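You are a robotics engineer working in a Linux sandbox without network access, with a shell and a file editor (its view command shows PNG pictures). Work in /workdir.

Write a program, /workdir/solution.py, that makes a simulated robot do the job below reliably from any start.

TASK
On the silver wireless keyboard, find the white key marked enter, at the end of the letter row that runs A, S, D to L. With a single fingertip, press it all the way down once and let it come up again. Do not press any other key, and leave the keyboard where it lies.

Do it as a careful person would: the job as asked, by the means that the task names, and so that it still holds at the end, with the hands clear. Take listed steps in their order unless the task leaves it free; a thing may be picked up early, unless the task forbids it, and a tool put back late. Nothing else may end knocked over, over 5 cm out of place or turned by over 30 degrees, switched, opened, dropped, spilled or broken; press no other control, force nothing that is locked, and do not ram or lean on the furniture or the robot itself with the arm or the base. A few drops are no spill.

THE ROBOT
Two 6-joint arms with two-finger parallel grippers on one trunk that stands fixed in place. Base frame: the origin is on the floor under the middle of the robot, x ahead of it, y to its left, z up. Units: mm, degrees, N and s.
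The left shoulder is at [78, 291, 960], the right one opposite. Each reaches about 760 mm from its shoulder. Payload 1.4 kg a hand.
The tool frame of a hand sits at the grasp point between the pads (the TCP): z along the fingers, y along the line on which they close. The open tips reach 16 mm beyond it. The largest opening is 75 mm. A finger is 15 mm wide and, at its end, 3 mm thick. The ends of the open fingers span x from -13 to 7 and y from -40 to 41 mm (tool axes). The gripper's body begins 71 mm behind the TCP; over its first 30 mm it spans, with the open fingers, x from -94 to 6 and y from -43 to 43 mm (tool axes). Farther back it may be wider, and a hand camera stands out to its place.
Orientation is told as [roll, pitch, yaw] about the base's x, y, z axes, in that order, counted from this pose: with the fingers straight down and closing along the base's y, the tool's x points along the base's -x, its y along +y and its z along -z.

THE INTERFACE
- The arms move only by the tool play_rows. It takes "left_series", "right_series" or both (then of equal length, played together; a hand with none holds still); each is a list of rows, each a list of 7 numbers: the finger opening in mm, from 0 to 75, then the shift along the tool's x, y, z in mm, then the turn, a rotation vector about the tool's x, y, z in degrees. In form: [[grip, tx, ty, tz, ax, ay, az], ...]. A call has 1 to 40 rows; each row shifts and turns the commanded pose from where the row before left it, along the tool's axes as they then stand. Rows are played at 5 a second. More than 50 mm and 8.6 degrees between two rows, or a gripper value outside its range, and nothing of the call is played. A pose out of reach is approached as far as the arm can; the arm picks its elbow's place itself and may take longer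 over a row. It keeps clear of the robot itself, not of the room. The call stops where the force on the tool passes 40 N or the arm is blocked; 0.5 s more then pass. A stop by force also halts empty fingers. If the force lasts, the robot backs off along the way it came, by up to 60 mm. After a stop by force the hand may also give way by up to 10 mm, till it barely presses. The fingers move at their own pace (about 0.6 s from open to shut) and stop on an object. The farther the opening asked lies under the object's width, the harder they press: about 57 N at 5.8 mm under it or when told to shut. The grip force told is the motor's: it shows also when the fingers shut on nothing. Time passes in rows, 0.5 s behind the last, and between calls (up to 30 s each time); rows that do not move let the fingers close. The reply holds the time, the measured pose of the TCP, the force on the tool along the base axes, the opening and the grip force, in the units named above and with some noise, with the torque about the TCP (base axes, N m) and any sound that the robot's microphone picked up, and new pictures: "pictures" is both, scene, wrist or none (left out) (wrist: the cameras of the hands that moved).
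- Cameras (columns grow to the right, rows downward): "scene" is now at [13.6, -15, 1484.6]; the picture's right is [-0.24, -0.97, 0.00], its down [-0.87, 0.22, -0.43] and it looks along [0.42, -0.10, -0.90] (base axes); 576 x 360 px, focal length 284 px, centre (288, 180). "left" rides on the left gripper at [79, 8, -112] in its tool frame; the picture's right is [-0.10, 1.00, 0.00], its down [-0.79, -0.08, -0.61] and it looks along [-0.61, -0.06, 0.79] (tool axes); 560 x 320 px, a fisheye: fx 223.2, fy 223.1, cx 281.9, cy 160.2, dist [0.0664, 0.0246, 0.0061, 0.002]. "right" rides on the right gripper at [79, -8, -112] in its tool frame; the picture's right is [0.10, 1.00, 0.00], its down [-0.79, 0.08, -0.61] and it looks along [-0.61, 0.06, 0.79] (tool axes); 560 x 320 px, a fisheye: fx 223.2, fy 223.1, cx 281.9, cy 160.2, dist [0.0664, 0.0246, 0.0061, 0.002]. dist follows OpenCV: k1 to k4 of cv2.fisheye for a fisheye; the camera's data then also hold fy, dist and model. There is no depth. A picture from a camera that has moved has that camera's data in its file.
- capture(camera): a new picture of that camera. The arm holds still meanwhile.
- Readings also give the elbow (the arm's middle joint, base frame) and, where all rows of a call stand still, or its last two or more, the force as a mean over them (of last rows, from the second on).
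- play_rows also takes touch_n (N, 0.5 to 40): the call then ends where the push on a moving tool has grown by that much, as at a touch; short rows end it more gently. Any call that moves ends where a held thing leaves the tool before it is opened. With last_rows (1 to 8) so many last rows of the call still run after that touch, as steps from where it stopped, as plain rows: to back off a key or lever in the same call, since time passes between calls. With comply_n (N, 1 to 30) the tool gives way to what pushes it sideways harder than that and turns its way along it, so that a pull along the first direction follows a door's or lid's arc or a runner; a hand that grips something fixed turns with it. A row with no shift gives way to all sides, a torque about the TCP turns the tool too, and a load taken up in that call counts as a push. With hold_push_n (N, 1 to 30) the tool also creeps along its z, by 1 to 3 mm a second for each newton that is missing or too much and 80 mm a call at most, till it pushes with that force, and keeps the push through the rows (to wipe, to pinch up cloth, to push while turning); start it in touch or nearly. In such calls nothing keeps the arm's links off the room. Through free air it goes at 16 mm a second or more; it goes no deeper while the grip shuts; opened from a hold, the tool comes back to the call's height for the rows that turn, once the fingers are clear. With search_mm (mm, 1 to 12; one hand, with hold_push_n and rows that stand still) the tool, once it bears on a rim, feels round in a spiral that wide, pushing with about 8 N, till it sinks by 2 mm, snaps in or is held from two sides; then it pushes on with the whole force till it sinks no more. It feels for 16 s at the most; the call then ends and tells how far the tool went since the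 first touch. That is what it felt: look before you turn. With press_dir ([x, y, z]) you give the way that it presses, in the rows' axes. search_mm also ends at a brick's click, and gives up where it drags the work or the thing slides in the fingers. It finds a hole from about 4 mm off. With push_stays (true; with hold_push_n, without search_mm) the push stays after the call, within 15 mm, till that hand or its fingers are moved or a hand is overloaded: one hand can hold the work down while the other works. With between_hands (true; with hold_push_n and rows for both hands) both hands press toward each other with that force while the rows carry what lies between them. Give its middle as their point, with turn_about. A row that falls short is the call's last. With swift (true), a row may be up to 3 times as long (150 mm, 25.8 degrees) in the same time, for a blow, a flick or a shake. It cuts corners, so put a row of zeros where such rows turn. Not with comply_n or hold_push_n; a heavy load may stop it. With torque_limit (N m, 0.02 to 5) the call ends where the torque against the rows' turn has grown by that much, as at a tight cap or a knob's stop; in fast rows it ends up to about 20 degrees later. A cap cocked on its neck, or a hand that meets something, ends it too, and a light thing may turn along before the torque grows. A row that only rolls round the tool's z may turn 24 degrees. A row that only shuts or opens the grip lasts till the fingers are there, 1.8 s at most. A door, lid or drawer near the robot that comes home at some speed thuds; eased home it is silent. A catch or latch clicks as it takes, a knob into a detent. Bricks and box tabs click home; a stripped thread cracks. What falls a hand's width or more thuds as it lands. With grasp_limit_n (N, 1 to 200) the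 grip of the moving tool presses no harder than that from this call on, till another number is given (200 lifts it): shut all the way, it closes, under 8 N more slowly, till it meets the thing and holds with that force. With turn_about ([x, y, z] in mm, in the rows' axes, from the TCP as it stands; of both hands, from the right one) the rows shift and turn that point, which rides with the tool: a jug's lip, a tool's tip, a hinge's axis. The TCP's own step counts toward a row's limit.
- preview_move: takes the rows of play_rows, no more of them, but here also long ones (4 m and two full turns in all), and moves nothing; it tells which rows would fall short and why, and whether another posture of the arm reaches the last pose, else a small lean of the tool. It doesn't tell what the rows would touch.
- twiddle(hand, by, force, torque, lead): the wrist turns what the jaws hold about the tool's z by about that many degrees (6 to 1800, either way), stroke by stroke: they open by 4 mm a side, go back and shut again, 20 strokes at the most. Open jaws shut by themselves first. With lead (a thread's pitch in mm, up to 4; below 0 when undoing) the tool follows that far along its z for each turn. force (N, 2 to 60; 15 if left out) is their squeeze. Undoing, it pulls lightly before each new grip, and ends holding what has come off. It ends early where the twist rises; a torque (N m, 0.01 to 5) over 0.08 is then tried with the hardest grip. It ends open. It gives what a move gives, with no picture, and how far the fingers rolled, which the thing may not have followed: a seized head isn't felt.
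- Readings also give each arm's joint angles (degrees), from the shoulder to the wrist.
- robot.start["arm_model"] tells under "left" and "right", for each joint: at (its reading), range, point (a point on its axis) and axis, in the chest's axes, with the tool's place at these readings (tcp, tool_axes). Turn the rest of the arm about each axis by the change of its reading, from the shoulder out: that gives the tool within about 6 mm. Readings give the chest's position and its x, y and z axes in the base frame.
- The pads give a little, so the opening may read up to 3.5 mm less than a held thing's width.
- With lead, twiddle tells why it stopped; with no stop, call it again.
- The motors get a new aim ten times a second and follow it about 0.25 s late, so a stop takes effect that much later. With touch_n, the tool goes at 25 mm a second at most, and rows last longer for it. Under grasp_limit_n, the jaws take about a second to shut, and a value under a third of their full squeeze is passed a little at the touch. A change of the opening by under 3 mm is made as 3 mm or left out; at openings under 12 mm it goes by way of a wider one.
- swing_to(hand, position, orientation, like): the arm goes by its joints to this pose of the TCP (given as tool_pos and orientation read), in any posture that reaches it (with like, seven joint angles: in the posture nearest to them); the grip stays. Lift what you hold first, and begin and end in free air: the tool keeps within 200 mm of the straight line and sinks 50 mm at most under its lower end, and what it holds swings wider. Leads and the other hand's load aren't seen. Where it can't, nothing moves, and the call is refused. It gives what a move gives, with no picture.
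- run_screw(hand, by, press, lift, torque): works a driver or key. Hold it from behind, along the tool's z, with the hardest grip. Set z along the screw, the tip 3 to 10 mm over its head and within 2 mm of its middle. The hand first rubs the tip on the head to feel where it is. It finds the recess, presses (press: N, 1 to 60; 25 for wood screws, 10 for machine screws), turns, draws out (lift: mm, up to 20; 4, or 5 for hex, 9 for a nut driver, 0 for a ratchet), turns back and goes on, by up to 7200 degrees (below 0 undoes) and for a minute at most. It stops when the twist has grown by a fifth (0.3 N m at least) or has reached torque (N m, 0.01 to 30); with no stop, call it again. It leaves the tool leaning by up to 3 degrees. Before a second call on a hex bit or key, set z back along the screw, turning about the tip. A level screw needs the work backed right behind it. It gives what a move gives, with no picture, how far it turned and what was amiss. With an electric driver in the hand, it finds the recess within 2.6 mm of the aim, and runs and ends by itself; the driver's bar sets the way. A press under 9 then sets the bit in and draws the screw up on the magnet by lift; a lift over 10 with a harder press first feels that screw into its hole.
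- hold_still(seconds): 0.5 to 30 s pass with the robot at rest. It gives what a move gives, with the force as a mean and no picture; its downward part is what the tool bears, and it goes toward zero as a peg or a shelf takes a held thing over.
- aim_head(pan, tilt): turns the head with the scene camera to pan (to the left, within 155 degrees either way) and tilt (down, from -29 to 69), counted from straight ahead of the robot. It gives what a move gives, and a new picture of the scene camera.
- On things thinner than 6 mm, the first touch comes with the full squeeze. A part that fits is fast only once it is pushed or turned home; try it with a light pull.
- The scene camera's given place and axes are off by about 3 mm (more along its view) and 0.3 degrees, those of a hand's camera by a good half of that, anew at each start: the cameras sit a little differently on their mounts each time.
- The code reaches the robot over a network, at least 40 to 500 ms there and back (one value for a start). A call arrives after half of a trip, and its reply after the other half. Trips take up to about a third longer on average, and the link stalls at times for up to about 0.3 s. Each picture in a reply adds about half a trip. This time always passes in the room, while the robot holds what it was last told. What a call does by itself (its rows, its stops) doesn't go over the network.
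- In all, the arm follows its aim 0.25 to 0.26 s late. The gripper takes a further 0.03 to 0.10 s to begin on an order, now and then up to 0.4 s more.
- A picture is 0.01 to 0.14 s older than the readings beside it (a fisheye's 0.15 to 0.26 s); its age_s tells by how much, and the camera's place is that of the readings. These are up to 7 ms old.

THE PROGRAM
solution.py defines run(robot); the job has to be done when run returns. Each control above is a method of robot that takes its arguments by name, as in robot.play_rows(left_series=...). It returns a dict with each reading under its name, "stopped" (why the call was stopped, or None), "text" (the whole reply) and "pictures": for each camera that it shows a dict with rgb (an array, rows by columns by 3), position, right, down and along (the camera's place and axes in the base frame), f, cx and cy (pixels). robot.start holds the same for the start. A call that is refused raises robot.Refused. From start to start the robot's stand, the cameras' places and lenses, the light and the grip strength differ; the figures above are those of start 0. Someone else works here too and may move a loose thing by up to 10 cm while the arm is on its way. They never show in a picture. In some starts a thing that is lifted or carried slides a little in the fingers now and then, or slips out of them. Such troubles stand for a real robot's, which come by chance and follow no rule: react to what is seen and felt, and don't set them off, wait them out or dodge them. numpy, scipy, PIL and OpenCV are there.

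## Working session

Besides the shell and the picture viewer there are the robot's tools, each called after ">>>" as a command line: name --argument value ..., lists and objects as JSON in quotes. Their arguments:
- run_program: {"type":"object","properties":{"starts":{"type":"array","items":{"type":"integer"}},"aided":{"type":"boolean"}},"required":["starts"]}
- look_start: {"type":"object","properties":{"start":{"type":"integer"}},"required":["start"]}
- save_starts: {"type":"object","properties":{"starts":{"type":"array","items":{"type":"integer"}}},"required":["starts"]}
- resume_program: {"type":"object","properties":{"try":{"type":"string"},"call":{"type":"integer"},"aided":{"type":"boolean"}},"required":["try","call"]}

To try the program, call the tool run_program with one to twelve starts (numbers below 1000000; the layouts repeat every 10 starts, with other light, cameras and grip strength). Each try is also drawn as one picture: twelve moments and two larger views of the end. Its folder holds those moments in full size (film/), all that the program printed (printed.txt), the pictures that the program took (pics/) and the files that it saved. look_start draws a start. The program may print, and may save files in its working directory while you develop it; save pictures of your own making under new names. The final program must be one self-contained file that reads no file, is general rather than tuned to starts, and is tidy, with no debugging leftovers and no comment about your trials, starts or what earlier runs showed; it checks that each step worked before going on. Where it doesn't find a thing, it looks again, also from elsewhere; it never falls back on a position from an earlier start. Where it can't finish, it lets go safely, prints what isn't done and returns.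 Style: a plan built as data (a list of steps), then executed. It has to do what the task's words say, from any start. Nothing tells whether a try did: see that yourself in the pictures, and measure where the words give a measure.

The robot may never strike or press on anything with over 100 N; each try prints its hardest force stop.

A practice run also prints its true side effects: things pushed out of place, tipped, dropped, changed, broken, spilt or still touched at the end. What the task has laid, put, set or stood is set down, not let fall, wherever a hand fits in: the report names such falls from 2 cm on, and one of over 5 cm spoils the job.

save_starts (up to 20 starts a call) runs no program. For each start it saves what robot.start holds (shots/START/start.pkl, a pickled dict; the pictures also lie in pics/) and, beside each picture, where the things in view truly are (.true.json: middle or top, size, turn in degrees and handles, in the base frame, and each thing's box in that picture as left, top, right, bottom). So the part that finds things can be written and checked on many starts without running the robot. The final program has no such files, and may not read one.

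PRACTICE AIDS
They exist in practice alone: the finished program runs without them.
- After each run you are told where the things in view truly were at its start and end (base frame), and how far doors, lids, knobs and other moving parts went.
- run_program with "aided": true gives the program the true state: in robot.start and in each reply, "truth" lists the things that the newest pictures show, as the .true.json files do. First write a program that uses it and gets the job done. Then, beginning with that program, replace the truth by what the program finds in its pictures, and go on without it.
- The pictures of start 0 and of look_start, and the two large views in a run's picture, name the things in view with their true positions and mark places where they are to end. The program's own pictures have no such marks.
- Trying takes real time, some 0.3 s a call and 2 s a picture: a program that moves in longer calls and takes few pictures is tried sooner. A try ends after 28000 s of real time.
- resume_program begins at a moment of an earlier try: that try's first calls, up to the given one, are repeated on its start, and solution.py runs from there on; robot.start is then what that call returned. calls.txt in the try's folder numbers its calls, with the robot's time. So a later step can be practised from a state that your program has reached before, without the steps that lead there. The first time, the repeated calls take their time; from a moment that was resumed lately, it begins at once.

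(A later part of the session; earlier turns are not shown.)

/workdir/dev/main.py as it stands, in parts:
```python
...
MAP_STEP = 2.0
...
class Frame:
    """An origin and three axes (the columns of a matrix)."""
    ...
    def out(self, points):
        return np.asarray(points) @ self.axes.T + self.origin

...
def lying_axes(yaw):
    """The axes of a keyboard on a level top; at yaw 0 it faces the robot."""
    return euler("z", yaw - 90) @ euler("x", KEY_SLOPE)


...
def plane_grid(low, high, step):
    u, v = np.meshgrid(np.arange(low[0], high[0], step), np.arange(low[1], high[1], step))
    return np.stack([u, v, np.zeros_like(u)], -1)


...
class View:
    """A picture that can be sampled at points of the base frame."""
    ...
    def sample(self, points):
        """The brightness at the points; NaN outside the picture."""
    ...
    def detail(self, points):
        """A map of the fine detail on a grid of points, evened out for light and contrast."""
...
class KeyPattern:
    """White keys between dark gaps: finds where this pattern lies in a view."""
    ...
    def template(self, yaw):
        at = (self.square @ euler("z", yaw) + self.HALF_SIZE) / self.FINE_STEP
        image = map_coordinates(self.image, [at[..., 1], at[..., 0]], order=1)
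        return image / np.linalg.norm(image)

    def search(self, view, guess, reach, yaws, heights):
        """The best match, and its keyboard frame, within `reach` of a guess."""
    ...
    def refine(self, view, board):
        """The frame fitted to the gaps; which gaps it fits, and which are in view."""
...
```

```bash
cd /workdir; cat dev/main.py
```

```text
"""Tap the enter key of the compact keyboard once, with a single fingertip.

The keyboard is found by its pattern of keys, first with the head camera and then with the camera
of the pressing hand. That hand stays open and leans forward, so that only its lower finger can
touch. It is steered over the key by sight and taps by turning the shoulder alone: with the other
joints at rest, their friction neither eases the key up mid-stroke nor drags the keyboard.

Units: mm and degrees. Keyboard axes: u to the right along the rows, v away from the typist and
w up, counted from the middle of the enter key.
"""
import itertools

import cv2
import numpy as np
from scipy.ndimage import gaussian_filter1d, map_coordinates
from scipy.optimize import brentq, least_squares
from scipy.spatial.transform import Rotation

# The keyboard: each row's depth and key widths in pitches, from the space bar's row to the back.
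KEY_ROWS = [
    (1.0, [1.5, 1.5, 8, 1, 1, 1]),
    (1.0, [2.25] + [1] * 10 + [1.75]),
    (1.0, [1.75] + [1] * 10 + [2.25]),  # caps, A S D F G H J K L ; enter
    (1.0, [1.5] + [1] * 11 + [1.5]),
    (1.0, [1] * 12 + [2]),
    (0.6, [1] * 14),
]
ENTER_ROW = 2
KEY_PITCH, ROW_PITCH, KEY_GAP = 19.5, 18.75, 3.0
KEY_TOP, KEY_TRAVEL = 1.6, 1.6  # the tops stand this far over the dark gaps, and sink this far
KEY_SLOPE = 4.0

# The hand: the end of the pressing finger in tool axes, and its outline (y, z) about that end.
OPENING = 75.0
FINGERTIP = np.array([6.0, -39.2, 16.0])
FINGER_OUTLINE = np.array([[-3.6, -15.0], [-1.2, -0.8], [1.2, -0.8], [5.4, -15.0]])
FINGERS_DOWN = np.diag([-1.0, 1.0, -1.0])
SHOULDER, ELBOW = 1, 3
PARKED = {"left": [290.0, 320.0, 1000.0], "right": [290.0, -300.0, 1000.0]}

# The search: the middle of the space in the arms' reach, and the views to try on it.
WORKSPACE = np.array([550.0, 0.0, 750.0])
LOOKS = [("scene", (0, 54)), ("scene", (14, 48)), ("scene", (-14, 60)),
         ("left", (400, 130, 930)), ("right", (400, -130, 930))]
MAP_STEP = 2.0
MIN_MATCH = 34.0

# The press: heights of the fingertip over the key, and where on the key it has to land (u, v).
FIRST_LOOK, LINE_UP_FROM, HOVER, TOO_LOW = 95.0, 45.0, 13.0, 6.0
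AIM, AIM_TOLERANCE = np.array([1.5, 1.0]), np.array([5.0, 2.0])
OVERTRAVEL = 15.0  # the soft joints turn this into a push of about 3 N
TAP_STEP, LIFT = 7.5, 50.0
ATTEMPTS = 4


class StepFailed(Exception):
    """A step's check did not hold."""


# ---------------------------------------------------------------- geometry

def euler(order, angles):
    return Rotation.from_euler(order, angles, degrees=True).as_matrix()


def rotation(vector):
    return Rotation.from_rotvec(vector, degrees=True).as_matrix()


def rotation_vector(matrix):
    return Rotation.from_matrix(matrix).as_rotvec(degrees=True)


class Frame:
    """An origin and three axes (the columns of a matrix)."""

    def __init__(self, origin, axes):
        self.origin, self.axes = np.asarray(origin, float), np.asarray(axes, float)

    def out(self, points):
        return np.asarray(points) @ self.axes.T + self.origin

    def into(self, points):
        return (np.asarray(points) - self.origin) @ self.axes

    def step_to(self, other):
        """The shift and turn, in this frame's axes, that lead to the other frame."""
        return np.r_[self.into(other.origin), rotation_vector(self.axes.T @ other.axes)]

    def stepped(self, step):
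        return Frame(self.out(step[:3]), self.axes @ rotation(step[3:]))

    def shifted(self, shift):
        return Frame(self.origin + shift, self.axes)


def lying_axes(yaw):
    """The axes of a keyboard on a level top; at yaw 0 it faces the robot."""
    return euler("z", yaw - 90) @ euler("x", KEY_SLOPE)


def yaw_of(board):
    return np.degrees(np.arctan2(board.axes[0, 0], -board.axes[1, 0]))


def plane_grid(low, high, step):
    u, v = np.meshgrid(np.arange(low[0], high[0], step), np.arange(low[1], high[1], step))
    return np.stack([u, v, np.zeros_like(u)], -1)


def blur(image, sigma):
    return cv2.GaussianBlur(image.astype(np.float32), (0, 0), sigma)


# ---------------------------------------------------------------- sight

class View:
    """A picture that can be sampled at points of the base frame."""

    def __init__(self, picture):
        self.data = picture
        axes = np.c_[picture["right"], picture["down"], picture["along"]]
        self.camera = Frame(picture["position"], Rotation.from_matrix(axes).as_matrix())
        self.grey = picture["rgb"].astype(np.float32).mean(2)

    def sample(self, points):
        """The brightness at the points; NaN outside the picture."""
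        x, y, z = np.moveaxis(self.camera.into(points), -1, 0)
        data = self.data
        if data.get("model") == "fisheye":
            radius = np.hypot(x, y) + 1e-9
            angle = np.arctan2(radius, z)
            scale = angle * np.polyval([*data["dist"][::-1], 1], angle ** 2) / radius
        else:
            scale = 1 / np.maximum(z, 1e-3)
        rows = data["cy"] + data.get("fy", data["f"]) * scale * y
        columns = data["cx"] + data["f"] * scale * x
        return map_coordinates(self.grey, [rows, columns], order=1, cval=np.nan)

    def detail(self, points):
        """A map of the fine detail on a grid of points, evened out for light and contrast."""
        grey = self.sample(points)
        seen = np.isfinite(grey)
        level = np.log(np.nan_to_num(grey) + 20) * seen
        mean = blur(level, 5 / MAP_STEP) / (blur(seen, 5 / MAP_STEP) + 1e-6)
        fine = blur((level - mean) * seen, 1 / MAP_STEP)
        return fine / np.sqrt(blur(fine ** 2, 8 / MAP_STEP) + 0.02 ** 2)


class KeyPattern:
    """White keys between dark gaps: finds where this pattern lies in a view."""

    HALF_SIZE, FINE_STEP = 165.0, 0.5

    def __init__(self):
        cells, front = [], -(ENTER_ROW + 0.5) * ROW_PITCH
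        home = KEY_ROWS[ENTER_ROW][1]
        for depth, widths in KEY_ROWS:
            edges = (np.cumsum([0] + widths) - sum(home) + home[-1] / 2) * KEY_PITCH
            cells += [(a, front, b, front + depth * ROW_PITCH) for a, b in zip(edges, edges[1:])]
            front += depth * ROW_PITCH
        cells = np.array(cells)
        low, high = cells[:, :2].min(0), cells[:, 2:].max(0)
        self.middle = np.r_[(low + high) / 2, 0]

        gaps = [(u, (v0 + v1) / 2, 0, 1, 0, 0) for u, v0, _, v1 in cells if u > low[0]]
        gaps += [(u, v, 0, 0, 1, 0) for v in np.unique(cells[:, 1])[1:]
                 for u in np.arange(low[0] + 9, high[0] - 6, 12)]
        self.gap_at, self.gap_across = np.hsplit(np.array(gaps), 2)

        self.square = plane_grid([-self.HALF_SIZE] * 2, [self.HALF_SIZE] * 2, MAP_STEP)
        ticks = np.arange(-self.HALF_SIZE, self.HALF_SIZE, self.FINE_STEP)
        u, v = ticks + self.middle[0], ticks + self.middle[1]
        image = np.full((len(v), len(u)), 0.8)
        layers = [([np.r_[low, high]], 5.0, 0.55), (cells, 0.5, 0.0), (cells, -KEY_GAP / 2, 1.0)]
        for boxes, grow, shade in layers:
            for u0, v0, u1, v1 in boxes:
                image[np.ix_((v > v0 - grow) & (v < v1 + grow),
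                             (u > u0 - grow) & (u < u1 + grow))] = shade
        self.image = blur(image, 1.5 / self.FINE_STEP) - blur(image, 5 / self.FINE_STEP)

    def template(self, yaw):
        at = (self.square @ euler("z", yaw) + self.HALF_SIZE) / self.FINE_STEP
        image = map_coordinates(self.image, [at[..., 1], at[..., 0]], order=1)
        return image / np.linalg.norm(image)

    def search(self, view, guess, reach, yaws, heights):
        """The best match, and its keyboard frame, within `reach` of a guess."""
        templates = [(yaw, self.template(yaw)) for yaw in yaws]
        grid = plane_grid([-reach - self.HALF_SIZE] * 2, [reach + self.HALF_SIZE] * 2, MAP_STEP)
        ray = guess.origin - view.camera.origin
        best = -np.inf, guess
        for height in heights:
            plane = Frame(guess.out(self.middle) + ray * height / (ray @ guess.axes[:, 2]), guess.axes)
            detail = view.detail(plane.out(grid))
            for yaw, template in templates:
                _, match, _, at = cv2.minMaxLoc(cv2.matchTemplate(detail, template, cv2.TM_CCORR))
                if match > best[0]:
                    middle = plane.stepped([*(np.array(at) * MAP_STEP - reach), 0, 0, 0, yaw])
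                    best = match, Frame(middle.out(-self.middle), middle.axes)
        return best

    def find_gaps(self, view, board, span):
        """Where each gap shows within `span` of its place; which are found, and which in view."""
        step, flank = 0.25, 12
        across = np.arange(-span - step * flank, span + step * (flank + 0.5), step)
        lengthwise = np.linspace(-4, 4, 9)[:, None] * np.cross(self.gap_across, [0, 0, 1])[:, None]
        lines = self.gap_at[:, None] + across[:, None] * self.gap_across[:, None]
        profiles = view.sample(board.out(lines[:, :, None] + lengthwise[:, None])).mean(2)
        in_view = np.isfinite(profiles).all(1)
        profiles = gaussian_filter1d(np.nan_to_num(profiles), 3, axis=1)
        before, centre, after = profiles[:, :-2 * flank], profiles[:, flank:-flank], profiles[:, 2 * flank:]
        dark = centre < 0.97 * np.minimum(before, after) - 2
        dip = ((before + after) / 2 - centre) * dark
        weight = np.maximum(dip - 0.8 * dip.max(1, keepdims=True), 0)
        offset = weight @ across[flank:-flank] / (weight.sum(1) + 1e-9)
        return self.gap_at + offset[:, None] * self.gap_across, in_view & dark.any(1), in_view

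    def refine(self, view, board):
        """The frame fitted to the gaps; which gaps it fits, and which are in view."""
        for span in (5.0, 4.0, 3.0, 2.5):
            points, found, in_view = self.find_gaps(view, board, span)
            if found.sum() < 15:
                return board, np.zeros_like(found), in_view
            rays = board.out(points) - view.camera.origin

            def misses(step):
                frame = board.stepped(step)
                eye, sight = frame.into(view.camera.origin), rays @ frame.axes
                hits = eye - sight * eye[2] / sight[:, 2:]
                return ((hits - self.gap_at) * self.gap_across).sum(1) * found

            fit = least_squares(misses, np.zeros(6), loss="cauchy", f_scale=span / 6)
            board = board.stepped(fit.x)
        return board, found & (np.abs(fit.fun) < 1), in_view


class FingerFinder:
    """Finds the dark fingertip in a hand's pictures, which cancels the camera's mounting error."""

    SHIFTS = plane_grid([-5, -8], [5.1, 8.1], 0.2)[..., [2, 0, 1]].reshape(-1, 3)

    def __init__(self):
        points, outward = [], []
        for a, b in zip(FINGER_OUTLINE, FINGER_OUTLINE[1:]):
            y, z = (b - a) / np.linalg.norm(b - a)
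            points += [[0, *point] for point in np.linspace(a, b, 8)]
            outward += [[0, -z, y]] * 8
        self.outline, self.outward = FINGERTIP + points, np.array(outward)
        self.contrast = np.zeros(len(self.SHIFTS))

    def update(self, view, tool):
        """The fingertip in tool axes, by all pictures so far; None while it does not stand out."""
        edge = self.outline + self.SHIFTS[:, None]
        outside, inside = (np.log(view.sample(tool.out(edge + side * self.outward)) + 20)
                           for side in (0.9, -0.9))
        self.contrast += (outside - inside).mean(1)
        if self.contrast.max() < 0.15:
            return None
        shift = self.SHIFTS[self.contrast.argmax()]
        ray = FINGERTIP - tool.into(view.camera.origin)
        return FINGERTIP + shift - ray * (shift @ ray) / (ray @ ray)


# ---------------------------------------------------------------- the arms

class ArmModel:
    """One arm's joints, from the robot's own description."""

    def __init__(self, start, hand):
        self.model = start["arm_model"][hand]
        self.chest = Frame(start["chest position"], np.transpose(start["chest axes"]))
        self.limits = np.array(self.model["range"], float)
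        self.moving = self.limits[:, 0] < self.limits[:, 1]

    def tool(self, joints):
        model = self.model
        origin, axes = np.array(model["tcp"]), np.transpose(model["tool_axes"])
        turns = rotation(np.array(model["axis"]) * (joints - np.array(model["at"]))[:, None])
        for turn, point in zip(turns[::-1], np.array(model["point"])[::-1]):
            origin, axes = point + turn @ (origin - point), turn @ axes
        return Frame(self.chest.out(origin), self.chest.axes @ axes)

    def solve(self, goal):
        """Joint angles for a tool pose, well inside their ranges; None where there are none."""
        joints = np.array(self.model["at"], float)
        low, high = (self.limits[self.moving] + [8, -8]).T

        def miss(angles):
            joints[self.moving] = angles
            return self.tool(joints).step_to(goal) * [1, 1, 1, 3, 3, 3]

        fit = least_squares(miss, np.clip(joints[self.moving], low, high), bounds=(low, high), max_nfev=40)
        return joints if np.linalg.norm(miss(fit.x)) < 1 else None

    def lowered(self, tool, joints, drop):
        """The tool's pose once the shoulder alone has let the fingertip sink by `drop`."""
        here = self.tool(joints)

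        def swung(angle):
            return tool.stepped(here.step_to(self.tool(joints + angle * np.eye(len(joints))[SHOULDER])))

        return swung(brentq(lambda a: (swung(a).out(FINGERTIP) - tool.out(FINGERTIP))[2] + drop, -25, 25))


def straight_path(start, goal, rows):
    turn = start.step_to(goal)[3:]
    return [Frame(start.origin + part * (goal.origin - start.origin), start.axes @ rotation(part * turn))
            for part in np.linspace(0, 1, rows + 1)]


class Job:
    """The robot, and what is known of the keyboard and the pressing hand."""

    def __init__(self, robot):
        self.robot, self.reading = robot, robot.start
        self.arms = {hand: ArmModel(robot.start, hand) for hand in PARKED}
        self.pattern = KeyPattern()
        self.board = None       # the keyboard's frame, as last seen
        self.hand = None        # the pressing hand, while it is out over the keyboard
        self.over_key = None    # that hand's pose for lining up, as a step from the keyboard's frame
        self.finger = None
        self.tip = None         # the fingertip in keyboard axes, as last seen
        self.overtravel = OVERTRAVEL
        self.clicks = 0

    def tool(self, hand):
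        return Frame(self.reading[f"{hand}_tool_pos"],
                     euler("xyz", self.reading[f"{hand}_orientation"]) @ FINGERS_DOWN)

    def lowered(self, drop):
        joints = np.array(self.reading[f"{self.hand}_joint angles"])
        return self.arms[self.hand].lowered(self.tool(self.hand), joints, drop)

    def play(self, paths, look=False):
        """Play a list of poses for each hand, then rest for a sharp picture."""
        series = {f"{hand}_series": [[OPENING, *a.step_to(b).tolist()]
                                     for a, b in zip(path, path[1:] + path[-1:] * 2)]
                  for hand, path in paths.items()}
        near_keys = self.tip is not None and self.tip[2] < 2 * LINE_UP_FROM / 3
        self.reading = self.robot.play_rows(**series, pictures="wrist" if look else "none")
        if near_keys:
            self.clicks += str(self.reading.get("heard")).count("click")
        self.tip = None
        if self.reading["stopped"]:
            raise StepFailed(f"the arm was stopped: {self.reading['stopped']}")

    def move(self, goals, step=30.0, look=False):
        """Take each hand straight to its goal, and check that it got there."""
        ways = np.array([self.tool(hand).step_to(goal) for hand, goal in goals.items()]).reshape(-1, 2, 3)
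        rows = int((np.linalg.norm(ways, axis=2) / [step, 6.0]).max()) + 1
        self.play({hand: straight_path(self.tool(hand), goal, rows) for hand, goal in goals.items()}, look)
        for hand, goal in goals.items():
            if np.linalg.norm(self.tool(hand).origin - goal.origin) > 45:
                raise StepFailed(f"the {hand} hand did not reach its goal")

    def watch(self, turn=3.0, rise=6.0):
        """Fit the keyboard in the pressing hand's picture, and place the fingertip over it."""
        view, tool = View(self.reading["pictures"][self.hand]), self.tool(self.hand)
        _, rough = self.pattern.search(view, self.board, 130, np.arange(-turn, turn + 1, 3),
                                       np.arange(-rise, rise + 1, 6))
        board, fitted, in_view = self.pattern.refine(view, rough)
        round_enter = np.linalg.norm(self.pattern.gap_at, axis=1) < 35
        if fitted.sum() < max(25, 0.75 * in_view.sum()) or fitted[round_enter].mean() < 0.6:
            raise StepFailed("the hand's camera does not show the keys round enter")
        if np.linalg.norm(board.origin - self.board.origin) > 55:
            raise StepFailed("the keyboard is no longer where it was seen")
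        fingertip = self.finger.update(view, tool)
        self.board = board
        self.tip = board.into(tool.out(FINGERTIP if fingertip is None else fingertip)) - [0, 0, KEY_TOP]


# ---------------------------------------------------------------- the steps

def park_hands(job):
    """Lift the pressing hand off the keyboard, and take both hands aside."""
    if job.hand:
        lift = job.lowered(-LIFT)
        job.move({job.hand: lift})
        job.hand = None
    job.move({hand: Frame(place, FINGERS_DOWN) for hand, place in PARKED.items()})


def find_keyboard(job):
    """Look with the head, and if need be with the hands, till the key pattern shows."""
    for camera, aim in LOOKS:
        if camera == "scene":
            job.reading = job.robot.aim_head(pan=aim[0], tilt=aim[1])
        else:
            job.move({camera: Frame(aim, FINGERS_DOWN)}, look=True)
        view = View(job.reading["pictures"][camera])
        if camera != "scene":
            park_hands(job)
        level = Frame(WORKSPACE, euler("z", -90))
        _, rough = job.pattern.search(view, level, 340, np.arange(-45, 46, 3), np.arange(-100, 101, 20))
        rough = Frame(rough.origin, lying_axes(yaw_of(rough)))
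        match, job.board = job.pattern.search(view, rough, 50, np.arange(-3, 4), np.arange(-24, 25, 6))
        if match > MIN_MATCH:
            print(f"enter key seen at {job.board.origin.round()}")
            return
    raise StepFailed("no camera shows the keyboard")


def choose_posture(job):
    """Pick the hand, lean and heading that reach the key with the most upright finger."""
    board = Frame(job.board.origin, lying_axes(yaw_of(job.board)))
    hands = ("right", "left") if board.origin[1] < 50 else ("left", "right")
    for bend, lean, hand, heading in itertools.product((55, 32), range(35, 61, 5), hands, (10, 22, -5, -20)):
        axes = euler("zyz", [-90, -lean, yaw_of(board) + heading]) @ FINGERS_DOWN
        on_key = Frame(board.out([*AIM, KEY_TOP]) - axes @ FINGERTIP, axes)
        joints = job.arms[hand].solve(on_key)
        if joints is not None and joints[ELBOW] > bend:
            job.over_key = board.step_to(job.arms[hand].lowered(on_key, joints, -LINE_UP_FROM))
            job.hand, job.board, job.finger = hand, board, FingerFinder()
            print(f"pressing with the {hand} hand, leaning {lean} degrees")
            return
    raise StepFailed("the enter key is out of reach")


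def come_over_key(job):
    """Bring the hand high over the key, find the key with its camera, and come lower."""
    goal = job.board.stepped(job.over_key)
    job.move({job.hand: goal.shifted([0, 0, FIRST_LOOK - LINE_UP_FROM + 30])})
    job.move({job.hand: goal.shifted([0, 0, FIRST_LOOK - LINE_UP_FROM])}, step=15, look=True)
    level = job.board
    job.watch(turn=12, rise=36)
    way = level.into(goal.out(FINGERTIP)) - [0, 0, KEY_TOP] - job.tip
    job.move({job.hand: job.tool(job.hand).shifted(level.axes @ way)}, step=15, look=True)
    job.watch()


def line_up(job):
    """Sink along the shoulder's arc, correcting by sight, till that arc ends on the key's middle."""
    for _ in range(16):
        if job.clicks:
            raise StepFailed("a key clicked before the tap")
        height, level = job.tip[2], lying_axes(yaw_of(job.board))
        fall = job.lowered(height).out(FINGERTIP) - job.tool(job.hand).out(FINGERTIP)
        miss = AIM - (job.tip + fall @ level)[:2]
        on_course = (np.abs(miss) < AIM_TOLERANCE).all()
        if on_course and TOO_LOW < height < HOVER + 4:
            return
        if height < TOO_LOW + 4:
            goal = job.lowered(-LIFT)
        else:
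            drop = height - max(HOVER + np.linalg.norm(miss), 0.55 * height)
            goal = job.lowered(max(drop, 2.0)).shifted(level @ [*miss, 0])
        job.move({job.hand: goal}, step=8, look=True)
        job.watch()
    raise StepFailed("the fingertip would not settle over the key")


def tap(job):
    """Press the key to its stop and lift again within one call; its click confirms the press."""
    depth = job.tip[2] + KEY_TRAVEL + job.overtravel
    down = np.linspace(0, depth, round(depth / TAP_STEP) + 1)
    up = np.linspace(depth, -LIFT, 4)[1:]
    job.play({job.hand: [job.lowered(drop) for drop in (*down, *up)]}, look=True)
    if job.clicks == 0:
        job.overtravel += 6
        raise StepFailed("the key did not click")
    if job.clicks > 1:
        raise StepFailed(f"{job.clicks} clicks were heard instead of one")


def check_release(job):
    """See that the finger is off the key and that the keyboard has stayed."""
    before = job.board
    job.watch()
    if job.tip[2] < TOO_LOW:
        raise StepFailed("the finger is not clear of the key")
    if np.linalg.norm(before.into(job.board.origin)[:2]) > 15:
        raise StepFailed("the keyboard has shifted")


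PLAN = [
    ("clear the view", park_hands),
    ("find the keyboard", find_keyboard),
    ("choose a posture", choose_posture),
    ("come over the enter key", come_over_key),
    ("line the fingertip up", line_up),
    ("tap the key", tap),
    ("check that the key is let go", check_release),
    ("take the hands away", park_hands),
]


def execute(job, plan):
    """Run the steps in order; tell whether all of them held."""
    for name, step in plan:
        try:
            step(job)
        except (StepFailed, job.robot.Refused) as reason:
            print(f"could not {name}: {reason}")
            return False
    return True


def run(robot):
    job = Job(robot)
    for _ in range(ATTEMPTS):
        if execute(job, PLAN):
            print("done: enter was pressed once and let up")
            return
        if job.clicks:
            break
    execute(job, PLAN[-1:])
    print("not confirmed: a key clicked, so none is pressed again" if job.clicks
          else "not done: enter has not been pressed")
```

```bash
cd /workdir; cat dev/exp_base.py; echo ------; cat dev/e4.py; echo -----; cat dev/wrap.py; ls runs; ls runs/007_start103 runs/007_start103/pics; cat runs/007_start103/printed.txt; cat runs/007_start103/calls.txt
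```

```text
import pickle
np.set_printoptions(precision=2,suppress=True,linewidth=220)
OUT=open('exp.txt','w')
def log(*a): print(*a,file=OUT,flush=True)
class Spy:
    def __init__(s,robot):
        s.r=robot; s.start=robot.start; s.Refused=robot.Refused; s.aim_head=robot.aim_head
        s.cmd={h:Frame(robot.start[f"{h}_tool_pos"],euler("xyz", robot.start[f"{h}_orientation"]) @ FINGERS_DOWN) for h in PARKED}
    def play_rows(s,**k):
        for h in PARKED:
            for row in k.get(h+'_series',[]): s.cmd[h]=s.cmd[h].stepped(np.array(row[1:]))
        return s.r.play_rows(**k)
def jac(job):
    arm=job.arms[job.hand]; q=np.array(job.reading[job.hand+'_joint angles']); here=arm.tool(q)
    return np.array([here.step_to(arm.tool(q+0.1*e))/0.1 for e in np.eye(7)[arm.moving]]).T
def lag(job):
    return np.linalg.solve(jac(job),job.tool(job.hand).step_to(job.robot.cmd[job.hand]))
_watch=Job.watch
def watch(job,*a,**k):
    _watch(job,*a,**k); r=job.reading
    keys=[(t['name'][:5],t['now']) for t in r.get('truth',[]) if abs(t['now'])>0.01]
    log('   tip',job.tip.round(1),'lag',lag(job),'q',r[job.hand+'_joint angles'],r.get('heard') or '',keys or '')
Job.watch=watch
def prepare(robot):
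    job=Job(Spy(robot))
    for name,step in PLAN[:5]: step(job)
    return job
def again(job):
    job.clicks=0; job.watch(); line_up(job)
------
def run(robot):
    job=prepare(robot)
    depth=job.tip[2]+KEY_TRAVEL+15
    down=list(np.linspace(0,depth,9)); up=np.linspace(depth,-LIFT,4)[1:]
    job.play({job.hand:[job.lowered(d) for d in (*down,*[depth]*25,*up)]},look=True)
    job.watch()
    print(job.reading.get('heard'))
    park_hands(job)
-----

import pickle
np.set_printoptions(precision=1,suppress=True,linewidth=220)
_LOG=[]
_watch,_play,_run,_search,_refine=Job.watch,Job.play,run,KeyPattern.search,KeyPattern.refine
_S={}
def watch(job,*a,**k):
    _watch(job,*a,**k); r=job.reading
    print('  t',r['t'],'tip',job.tip,'board',job.board.origin,'fit',_S['fit'],'m',_S['m'],'fs',job.finger.SHIFTS[job.finger.contrast.argmax()][1:],job.finger.contrast.max().round(1),'q',r[job.hand+'_joint angles'],r.get('heard'))
def play(job,paths,look=False):
    _play(job,paths,look); _LOG.append(job.reading)
    if job.reading.get('heard'): print('  HEARD',job.reading['heard'])
def search(s,view,guess,reach,*a):
    m,b=_search(s,view,guess,reach,*a); _S['m']=round(m,1)
    if reach!=130: print('  search',reach,round(m,1),b.origin,round(yaw_of(b),1))
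    return m,b
def refine(s,*a):
    b,f,v=_refine(s,*a); _S['fit']=(int(f.sum()),int(v.sum())); return b,f,v
Job.watch,Job.play,KeyPattern.search,KeyPattern.refine=watch,play,search,refine
def run(robot):
    try: _run(robot)
    finally: pickle.dump(_LOG,open('log.pkl','wb'))
002_start3
003_start0
004_start0
005_start0
006_start100
006_start101
006_start102
006_start103
007_start103
runs/007_start103:
calls.txt
exp.txt
film
film.png
pics
printed.txt
solution.py

runs/007_start103/pics:
000_left.json
000_left.png
000_right.json
000_right.png
000_scene.json
000_scene.png
002_scene.json
002_scene.png
005_right.json
005_right.png
006_right.json
006_right.png
007_right.json
007_right.png
009_right.json
009_right.png
enter key seen at [619.  -4. 764.]
pressing with the right hand, leaning 40 degrees
Traceback (most recent call last):
  File "solution.py", line 541, in run
    job=prepare(robot)
  File "solution.py", line 536, in prepare
    for name,step in PLAN[:5]: step(job)
                               ~~~~^^^^^
  File "solution.py", line 449, in line_up
    job.watch()
    ~~~~~~~~~^^
  File "solution.py", line 530, in watch
    _watch(job,*a,**k); r=job.reading
    ~~~~~~^^^^^^^^^^^^
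  File "solution.py", line 365, in watch
    raise StepFailed("the hand's camera does not show the keys round enter")
<run_path>.StepFailed: the hand's camera does not show the keys round enter
1 2.6 s play_rows
2 3.8 s aim_head
3 9.6 s play_rows
4 11.0 s play_rows
5 13.3 s play_rows
6 15.1 s play_rows
7 16.5 s play_rows
```

```bash
cd /workdir; cat runs/007_start103/exp.txt; cat dev/mont.py; python dev/mont.py /tmp/m.png 2 1.5 runs/007_start103/pics/00[5679]_right.png; cat runs/007_start103/pics/009_right.json; ls runs/007_start103/film
```

```text
   tip [-3.5  6.3 92.3] lag [ 0.24  1.1  -0.74  0.33  0.49 -0.  ] q [25.4, 54.2, 0.0, 58.8, 24.0, 99.6, 102.2]  
   tip [-6.7  9.5 38.6] lag [-0.12  1.2  -1.6   0.2   0.14 -0.28] q [25.2, 60.5, 0.0, 58.4, 18.9, 99.6, 102.1]  
   tip [-4.5  9.7 24. ] lag [-0.39  1.2  -1.54  0.94 -0.18 -0.19] q [25.0, 62.6, 0.0, 57.3, 18.7, 99.7, 101.7]  
import sys, cv2, numpy as np
out,cols,sc=sys.argv[1],int(sys.argv[2]),float(sys.argv[3])
ims=[]
for f in sys.argv[4:]:
    im=cv2.imread(f); im=cv2.resize(im,None,fx=sc,fy=sc,interpolation=cv2.INTER_CUBIC if sc>=1 else cv2.INTER_AREA)
    cv2.putText(im,'/'.join(f.split('/')[-3::2]),(4,14),0,0.45,(0,255,255),1); ims.append(im)
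H=max(i.shape[0] for i in ims);W=max(i.shape[1] for i in ims)
rows=-(-len(ims)//cols); M=np.zeros((rows*H,cols*W,3),np.uint8)
for k,i in enumerate(ims): M[k//cols*H:k//cols*H+i.shape[0],k%cols*W:k%cols*W+i.shape[1]]=i
cv2.imwrite(out,M)
{"position": [564.1, 54.1, 908.5], "right": [0.7136, 0.2148, 0.6668], "down": [-0.2132, -0.84, 0.4988], "along": [0.6673, -0.4982, -0.5537], "f": 223.2, "cx": 281.9, "cy": 160.2, "fy": 223.1, "dist": [0.0664, 0.0246, 0.0061, 0.002], "model": "fisheye", "age_s": 0.221}00_0s.png
01_0s.png
02_4s.png
03_4s.png
04_4s.png
05_10s.png
06_10s.png
07_15s.png
08_15s.png
09_15s.png
10_17s.png
11_17s.png
```

View /tmp/m.png

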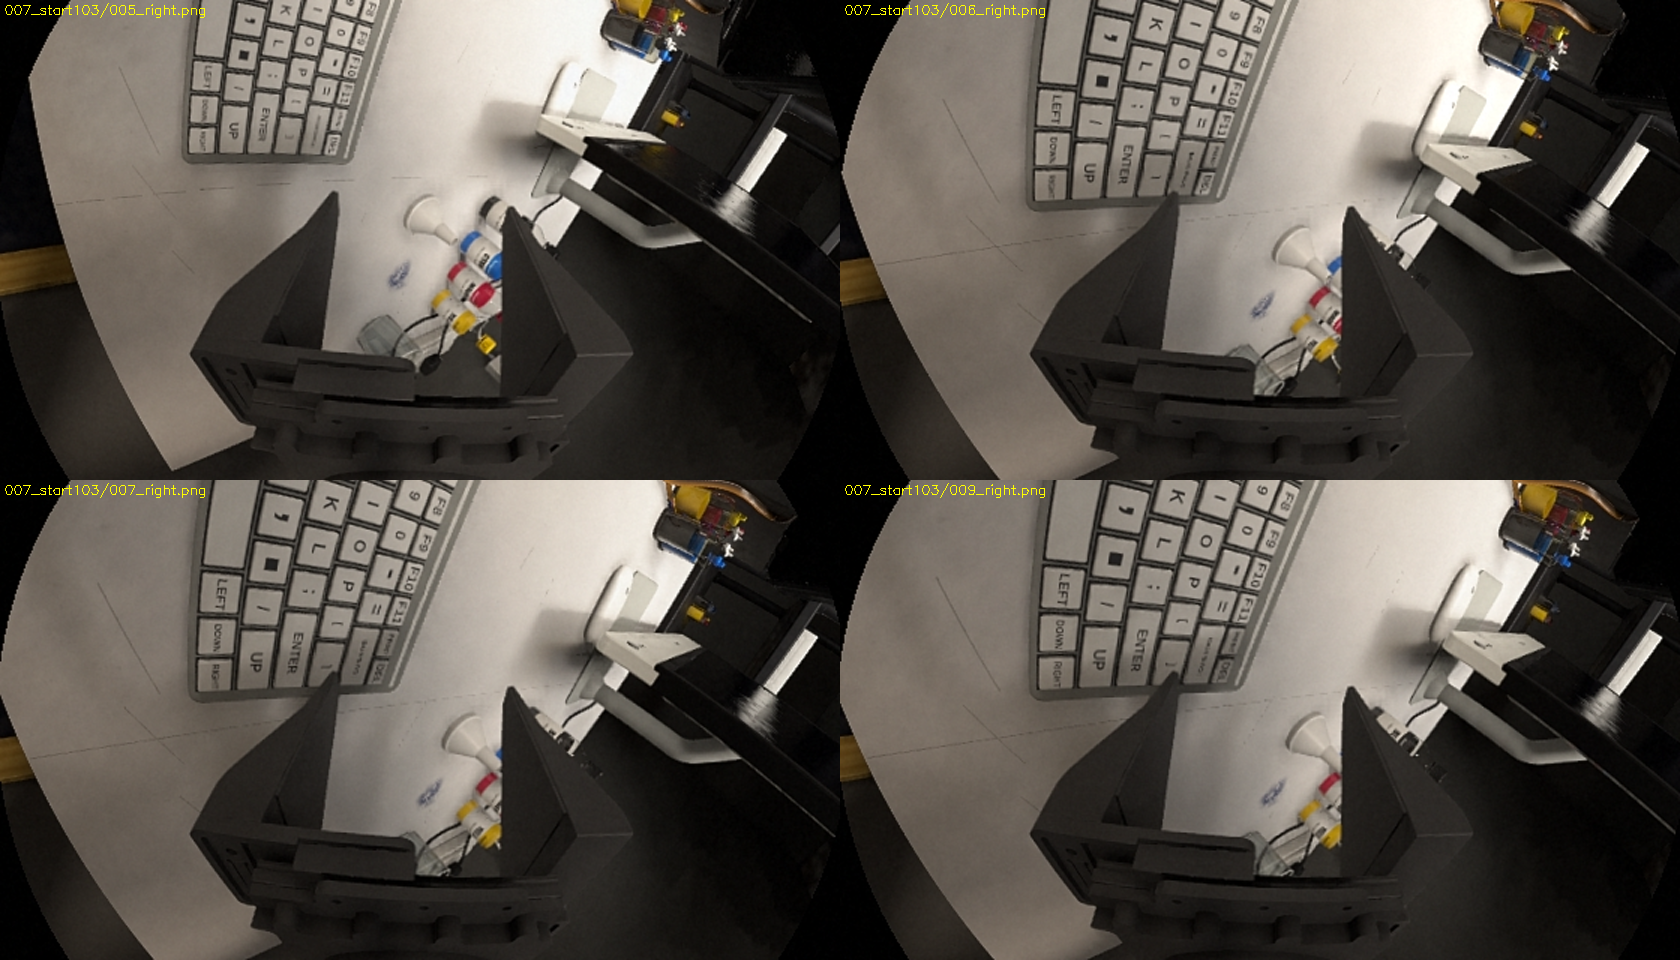

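```bash
cd /workdir; cat > dev/t4.py <<'EOF'
import sys,json,glob,time
sys.path.insert(0,'dev')
from main import *
np.set_printoptions(precision=1,suppress=True,linewidth=220)
def load(f):
    d=json.load(open(f.replace('.png','.json'))); d['rgb']=cv2.imread(f)[...,::-1]; return d
P=KeyPattern()
board=Frame([619,-4,764],lying_axes(0))
for i,f in enumerate(sorted(glob.glob('runs/007_start103/pics/00[5679]_right.png'))):
    v=View(load(f))
    turn,rise=(12,36) if i==0 else (3,6)
    t=time.time()
    m,rough=P.search(v,board,130,np.arange(-turn,turn+1,3),np.arange(-rise,rise+1,6))
    b,fit,iv=P.refine(v,rough)
    re=np.linalg.norm(P.gap_at,axis=1)<35
    print(f[-13:],round(m,1),rough.origin,b.origin,fit.sum(),iv.sum(),fit[re].mean(),re.sum(),time.time()-t)
    b2,fit,iv=P.refine(v,board); print('   from prev',b2.origin,fit.sum(),iv.sum(),fit[re].mean())
    board=b
EOF
python dev/t4.py
```

```text
005_right.png 24.5 [627.3   6.5 776.6] [630.    5.4 769.1] 59 59 1.0 18 0.6737103462219238
   from prev [612.   -3.  762.5] 49 63 0.8333333333333334
006_right.png 26.9 [631.4  -2.7 768.3] [629.8  -2.9 768.9] 61 61 1.0 18 0.16281437873840332
   from prev [630.3   6.5 770.6] 50 58 1.0
007_right.png 29.6 [629.7  -4.9 768.7] [629.4  -4.6 768.9] 61 61 1.0 18 0.17485857009887695
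   from prev [629.4  -4.6 768.9] 61 61 1.0
009_right.png 26.9 [626.3 -44.2 763.8] [626.  -44.1 764.7] 62 86 0.1111111111111111 18 0.16187453269958496
   from prev [629.6  -5.6 768.8] 61 61 1.0
```

```bash
cd /workdir; cat > dev/t5.py <<'EOF'
import sys,json,glob,time,re
sys.path.insert(0,'dev')
from main import *
from scipy.ndimage import maximum_filter
np.set_printoptions(precision=1,suppress=True,linewidth=220)
def load(f):
    d=json.load(open(f.replace('.png','.json'))); d['rgb']=cv2.imread(f)[...,::-1]; return d
P=KeyPattern()
TRUE={0:(577,-15),4:(577,-15),8:(577,-15),1:(527,-65),5:(527,-65),9:(527,-65),2:(527,-15),6:(527,-15),3:(627,-15),7:(627,-15)}
def maps(view,guess,reach=130):
    T=P.template(0)
    grid = plane_grid([-reach - P.HALF_SIZE] * 2, [reach + P.HALF_SIZE] * 2, MAP_STEP)
    pts=Frame(guess.out(P.middle),guess.axes).out(grid)
    d=view.detail(pts); seen=np.isfinite(view.sample(pts)).astype(np.float32)
    c=cv2.matchTemplate(d,T,cv2.TM_CCORR); e=np.maximum(cv2.matchTemplate(seen,T*T,cv2.TM_CCORR),0)
    return c,e
for run in sorted(glob.glob('runs/00[3-7]*')):
    s=int(run.split('start')[1]); board=Frame([*TRUE[s%10],760],lying_axes(0)); first=True; out=[]
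    for f in sorted(glob.glob(run+'/pics/*_right.png'))[1:][:9]:
        v=View(load(f))
        if first:
            m,rough=P.search(v,board,130,np.arange(-12,13,3),np.arange(-36,37,6))
        else:
            m,rough=P.search(v,board,16,np.arange(-3,4,3),np.arange(-6,7,6))
        b,fit,iv=P.refine(v,rough)
        if fit.sum()<0.85*iv.sum() or fit.sum()<20: print('skip',f,fit.sum(),iv.sum()); continue
        first=False; board=b
        c,e=maps(v,b); n=c.shape[0]//2
        mask=np.ones_like(c,bool); mask[n-3:n+4,n-3:n+4]=False
        row=[]
        for sc in (c,c/np.sqrt(e+0.05),c-30*e,c-40*e):
            row+= [sc[~mask].max(),sc[mask].max()]
        out.append(row+[100*e[n,n],fit.sum(),iv.sum()])
    print(run); print(np.array(out))
EOF
python dev/t5.py
```

```text
runs/003_start0
[[25.3 23.  42.6 35.3 16.2 11.8 13.2  8.  30.3 47.  47. ]
 [27.3 25.1 44.3 37.2 17.4 13.  14.1  8.9 33.1 53.  53. ]
 [27.9 25.6 44.8 37.7 17.8 13.3 14.4  9.2 33.8 54.  54. ]
 [28.2 26.  44.8 38.  17.8 13.4 14.4  9.3 34.6 55.  55. ]
 [28.3 25.4 44.9 37.1 17.9 12.8 14.4  8.6 34.6 55.  55. ]
 [28.5 26.5 45.2 38.6 18.1 13.9 14.6  9.7 34.6 55.  55. ]]
runs/004_start0
[[26.2 24.  43.3 36.3 16.7 12.4 13.5  8.5 31.7 48.  48. ]
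 [29.5 26.9 46.1 38.8 18.7 14.  15.1  9.7 35.9 55.  55. ]
 [29.6 27.7 46.  39.4 18.7 14.4 15.  10.  36.5 56.  56. ]
 [29.3 26.8 45.4 38.3 18.3 13.6 14.6  9.3 36.8 58.  58. ]
 [29.  26.8 44.8 38.2 17.9 13.5 14.2  9.3 37.  58.  58. ]
 [28.9 26.7 44.5 38.  17.8 13.4 14.1  9.3 37.1 59.  59. ]
 [28.8 26.3 44.4 37.4 17.7 12.9 13.9  9.5 37.2 59.  59. ]
 [28.9 26.5 44.5 37.6 17.7 13.1 14.   9.6 37.4 58.  59. ]
 [28.9 26.5 44.3 37.5 17.7 13.1 13.9  9.7 37.4 60.  61. ]]
runs/005_start0
[[26.2 24.  43.3 36.3 16.7 12.4 13.5  8.5 31.7 48.  48. ]
 [29.4 26.9 45.9 38.7 18.6 13.9 15.   9.6 35.9 55.  55. ]
 [29.6 27.6 46.  39.3 18.7 14.3 15.   9.9 36.5 56.  56. ]
 [29.3 26.7 45.3 38.2 18.3 13.5 14.6  9.3 36.7 58.  58. ]
 [29.  26.9 44.8 38.3 17.9 13.6 14.2  9.4 37.  58.  58. ]
 [30.  28.2 46.  39.1 18.7 14.1 15.   9.8 37.6 63.  63. ]
 [30.1 27.4 46.4 39.  19.  14.1 15.3  9.7 37.  59.  59. ]
 [29.6 27.4 45.6 39.  18.4 14.1 14.7  9.6 37.1 59.  59. ]
 [29.3 26.9 45.  38.2 18.1 13.5 14.3  9.4 37.4 61.  61. ]]
runs/006_start100
[[29.  26.6 45.  38.1 18.1 13.5 14.4  9.1 36.5 57.  57. ]
 [29.9 27.2 45.5 38.4 18.5 13.6 14.7  9.2 38.  61.  61. ]
 [28.6 26.  43.9 37.  17.4 12.6 13.6  8.5 37.4 60.  60. ]
 [28.2 26.2 43.5 37.2 17.1 12.8 13.4  8.4 36.9 59.  59. ]
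 [29.6 27.3 45.3 38.6 18.3 13.8 14.5  9.3 37.7 60.  60. ]]
runs/006_start101
[[27.7 25.4 44.3 37.4 17.5 13.  14.   8.9 34.1 52.  52. ]
 [29.7 27.4 45.5 38.8 18.4 14.  14.7  9.5 37.6 60.  60. ]
 [30.4 28.1 46.2 39.5 18.9 14.4 15.1  9.9 38.3 61.  61. ]
 [29.8 27.5 45.3 38.7 18.3 13.9 14.5  9.3 38.3 61.  61. ]
 [30.4 28.1 46.2 39.5 18.9 14.4 15.1  9.8 38.3 61.  61. ]]
runs/006_start102
[[34.3 31.6 50.4 43.1 21.9 17.  17.8 12.1 41.3 66.  66. ]
 [31.5 28.8 47.2 40.1 19.7 14.8 15.7 10.5 39.3 64.  64. ]
 [29.6 27.4 45.4 38.9 18.3 14.  14.6  9.6 37.4 59.  59. ]
 [29.1 27.  45.1 38.3 18.1 13.6 14.5  9.3 36.5 59.  59. ]
 [31.  28.6 47.1 40.2 19.5 14.9 15.7 10.4 38.3 62.  62. ]]
runs/006_start103
[[29.2 26.8 45.2 38.2 18.2 13.6 14.5  9.2 36.7 59.  59. ]
 [30.2 27.7 45.5 38.7 18.5 13.8 14.6  9.2 39.  61.  61. ]
 [30.  28.  45.  38.9 18.2 14.  14.2  9.3 39.5 61.  61. ]
 [28.6 26.7 43.6 36.9 17.2 12.6 13.4  8.4 37.9 61.  61. ]
 [28.7 26.3 43.8 37.1 17.3 12.7 13.5  8.2 37.9 61.  61. ]
 [28.6 26.3 44.2 37.5 17.5 13.  13.8  8.6 37.1 59.  59. ]
 [29.3 26.8 45.4 38.3 18.3 13.6 14.6  9.2 36.7 59.  59. ]
 [30.2 28.1 45.5 39.1 18.5 14.1 14.5  9.5 39.2 61.  61. ]
 [29.7 27.4 44.7 38.3 18.  13.5 14.1  8.9 38.9 61.  61. ]]
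runs/007_start103
[[29.5 26.8 45.4 38.1 18.3 13.5 14.6  9.  37.1 59.  59. ]
 [30.2 27.8 45.3 38.7 18.4 13.8 14.4  9.1 39.4 61.  61. ]
 [29.5 27.5 44.5 38.4 17.8 13.6 13.9  9.  39.  61.  61. ]
 [28.8 27.  44.  37.6 17.4 13.1 13.6  8.6 37.9 61.  61. ]]
```

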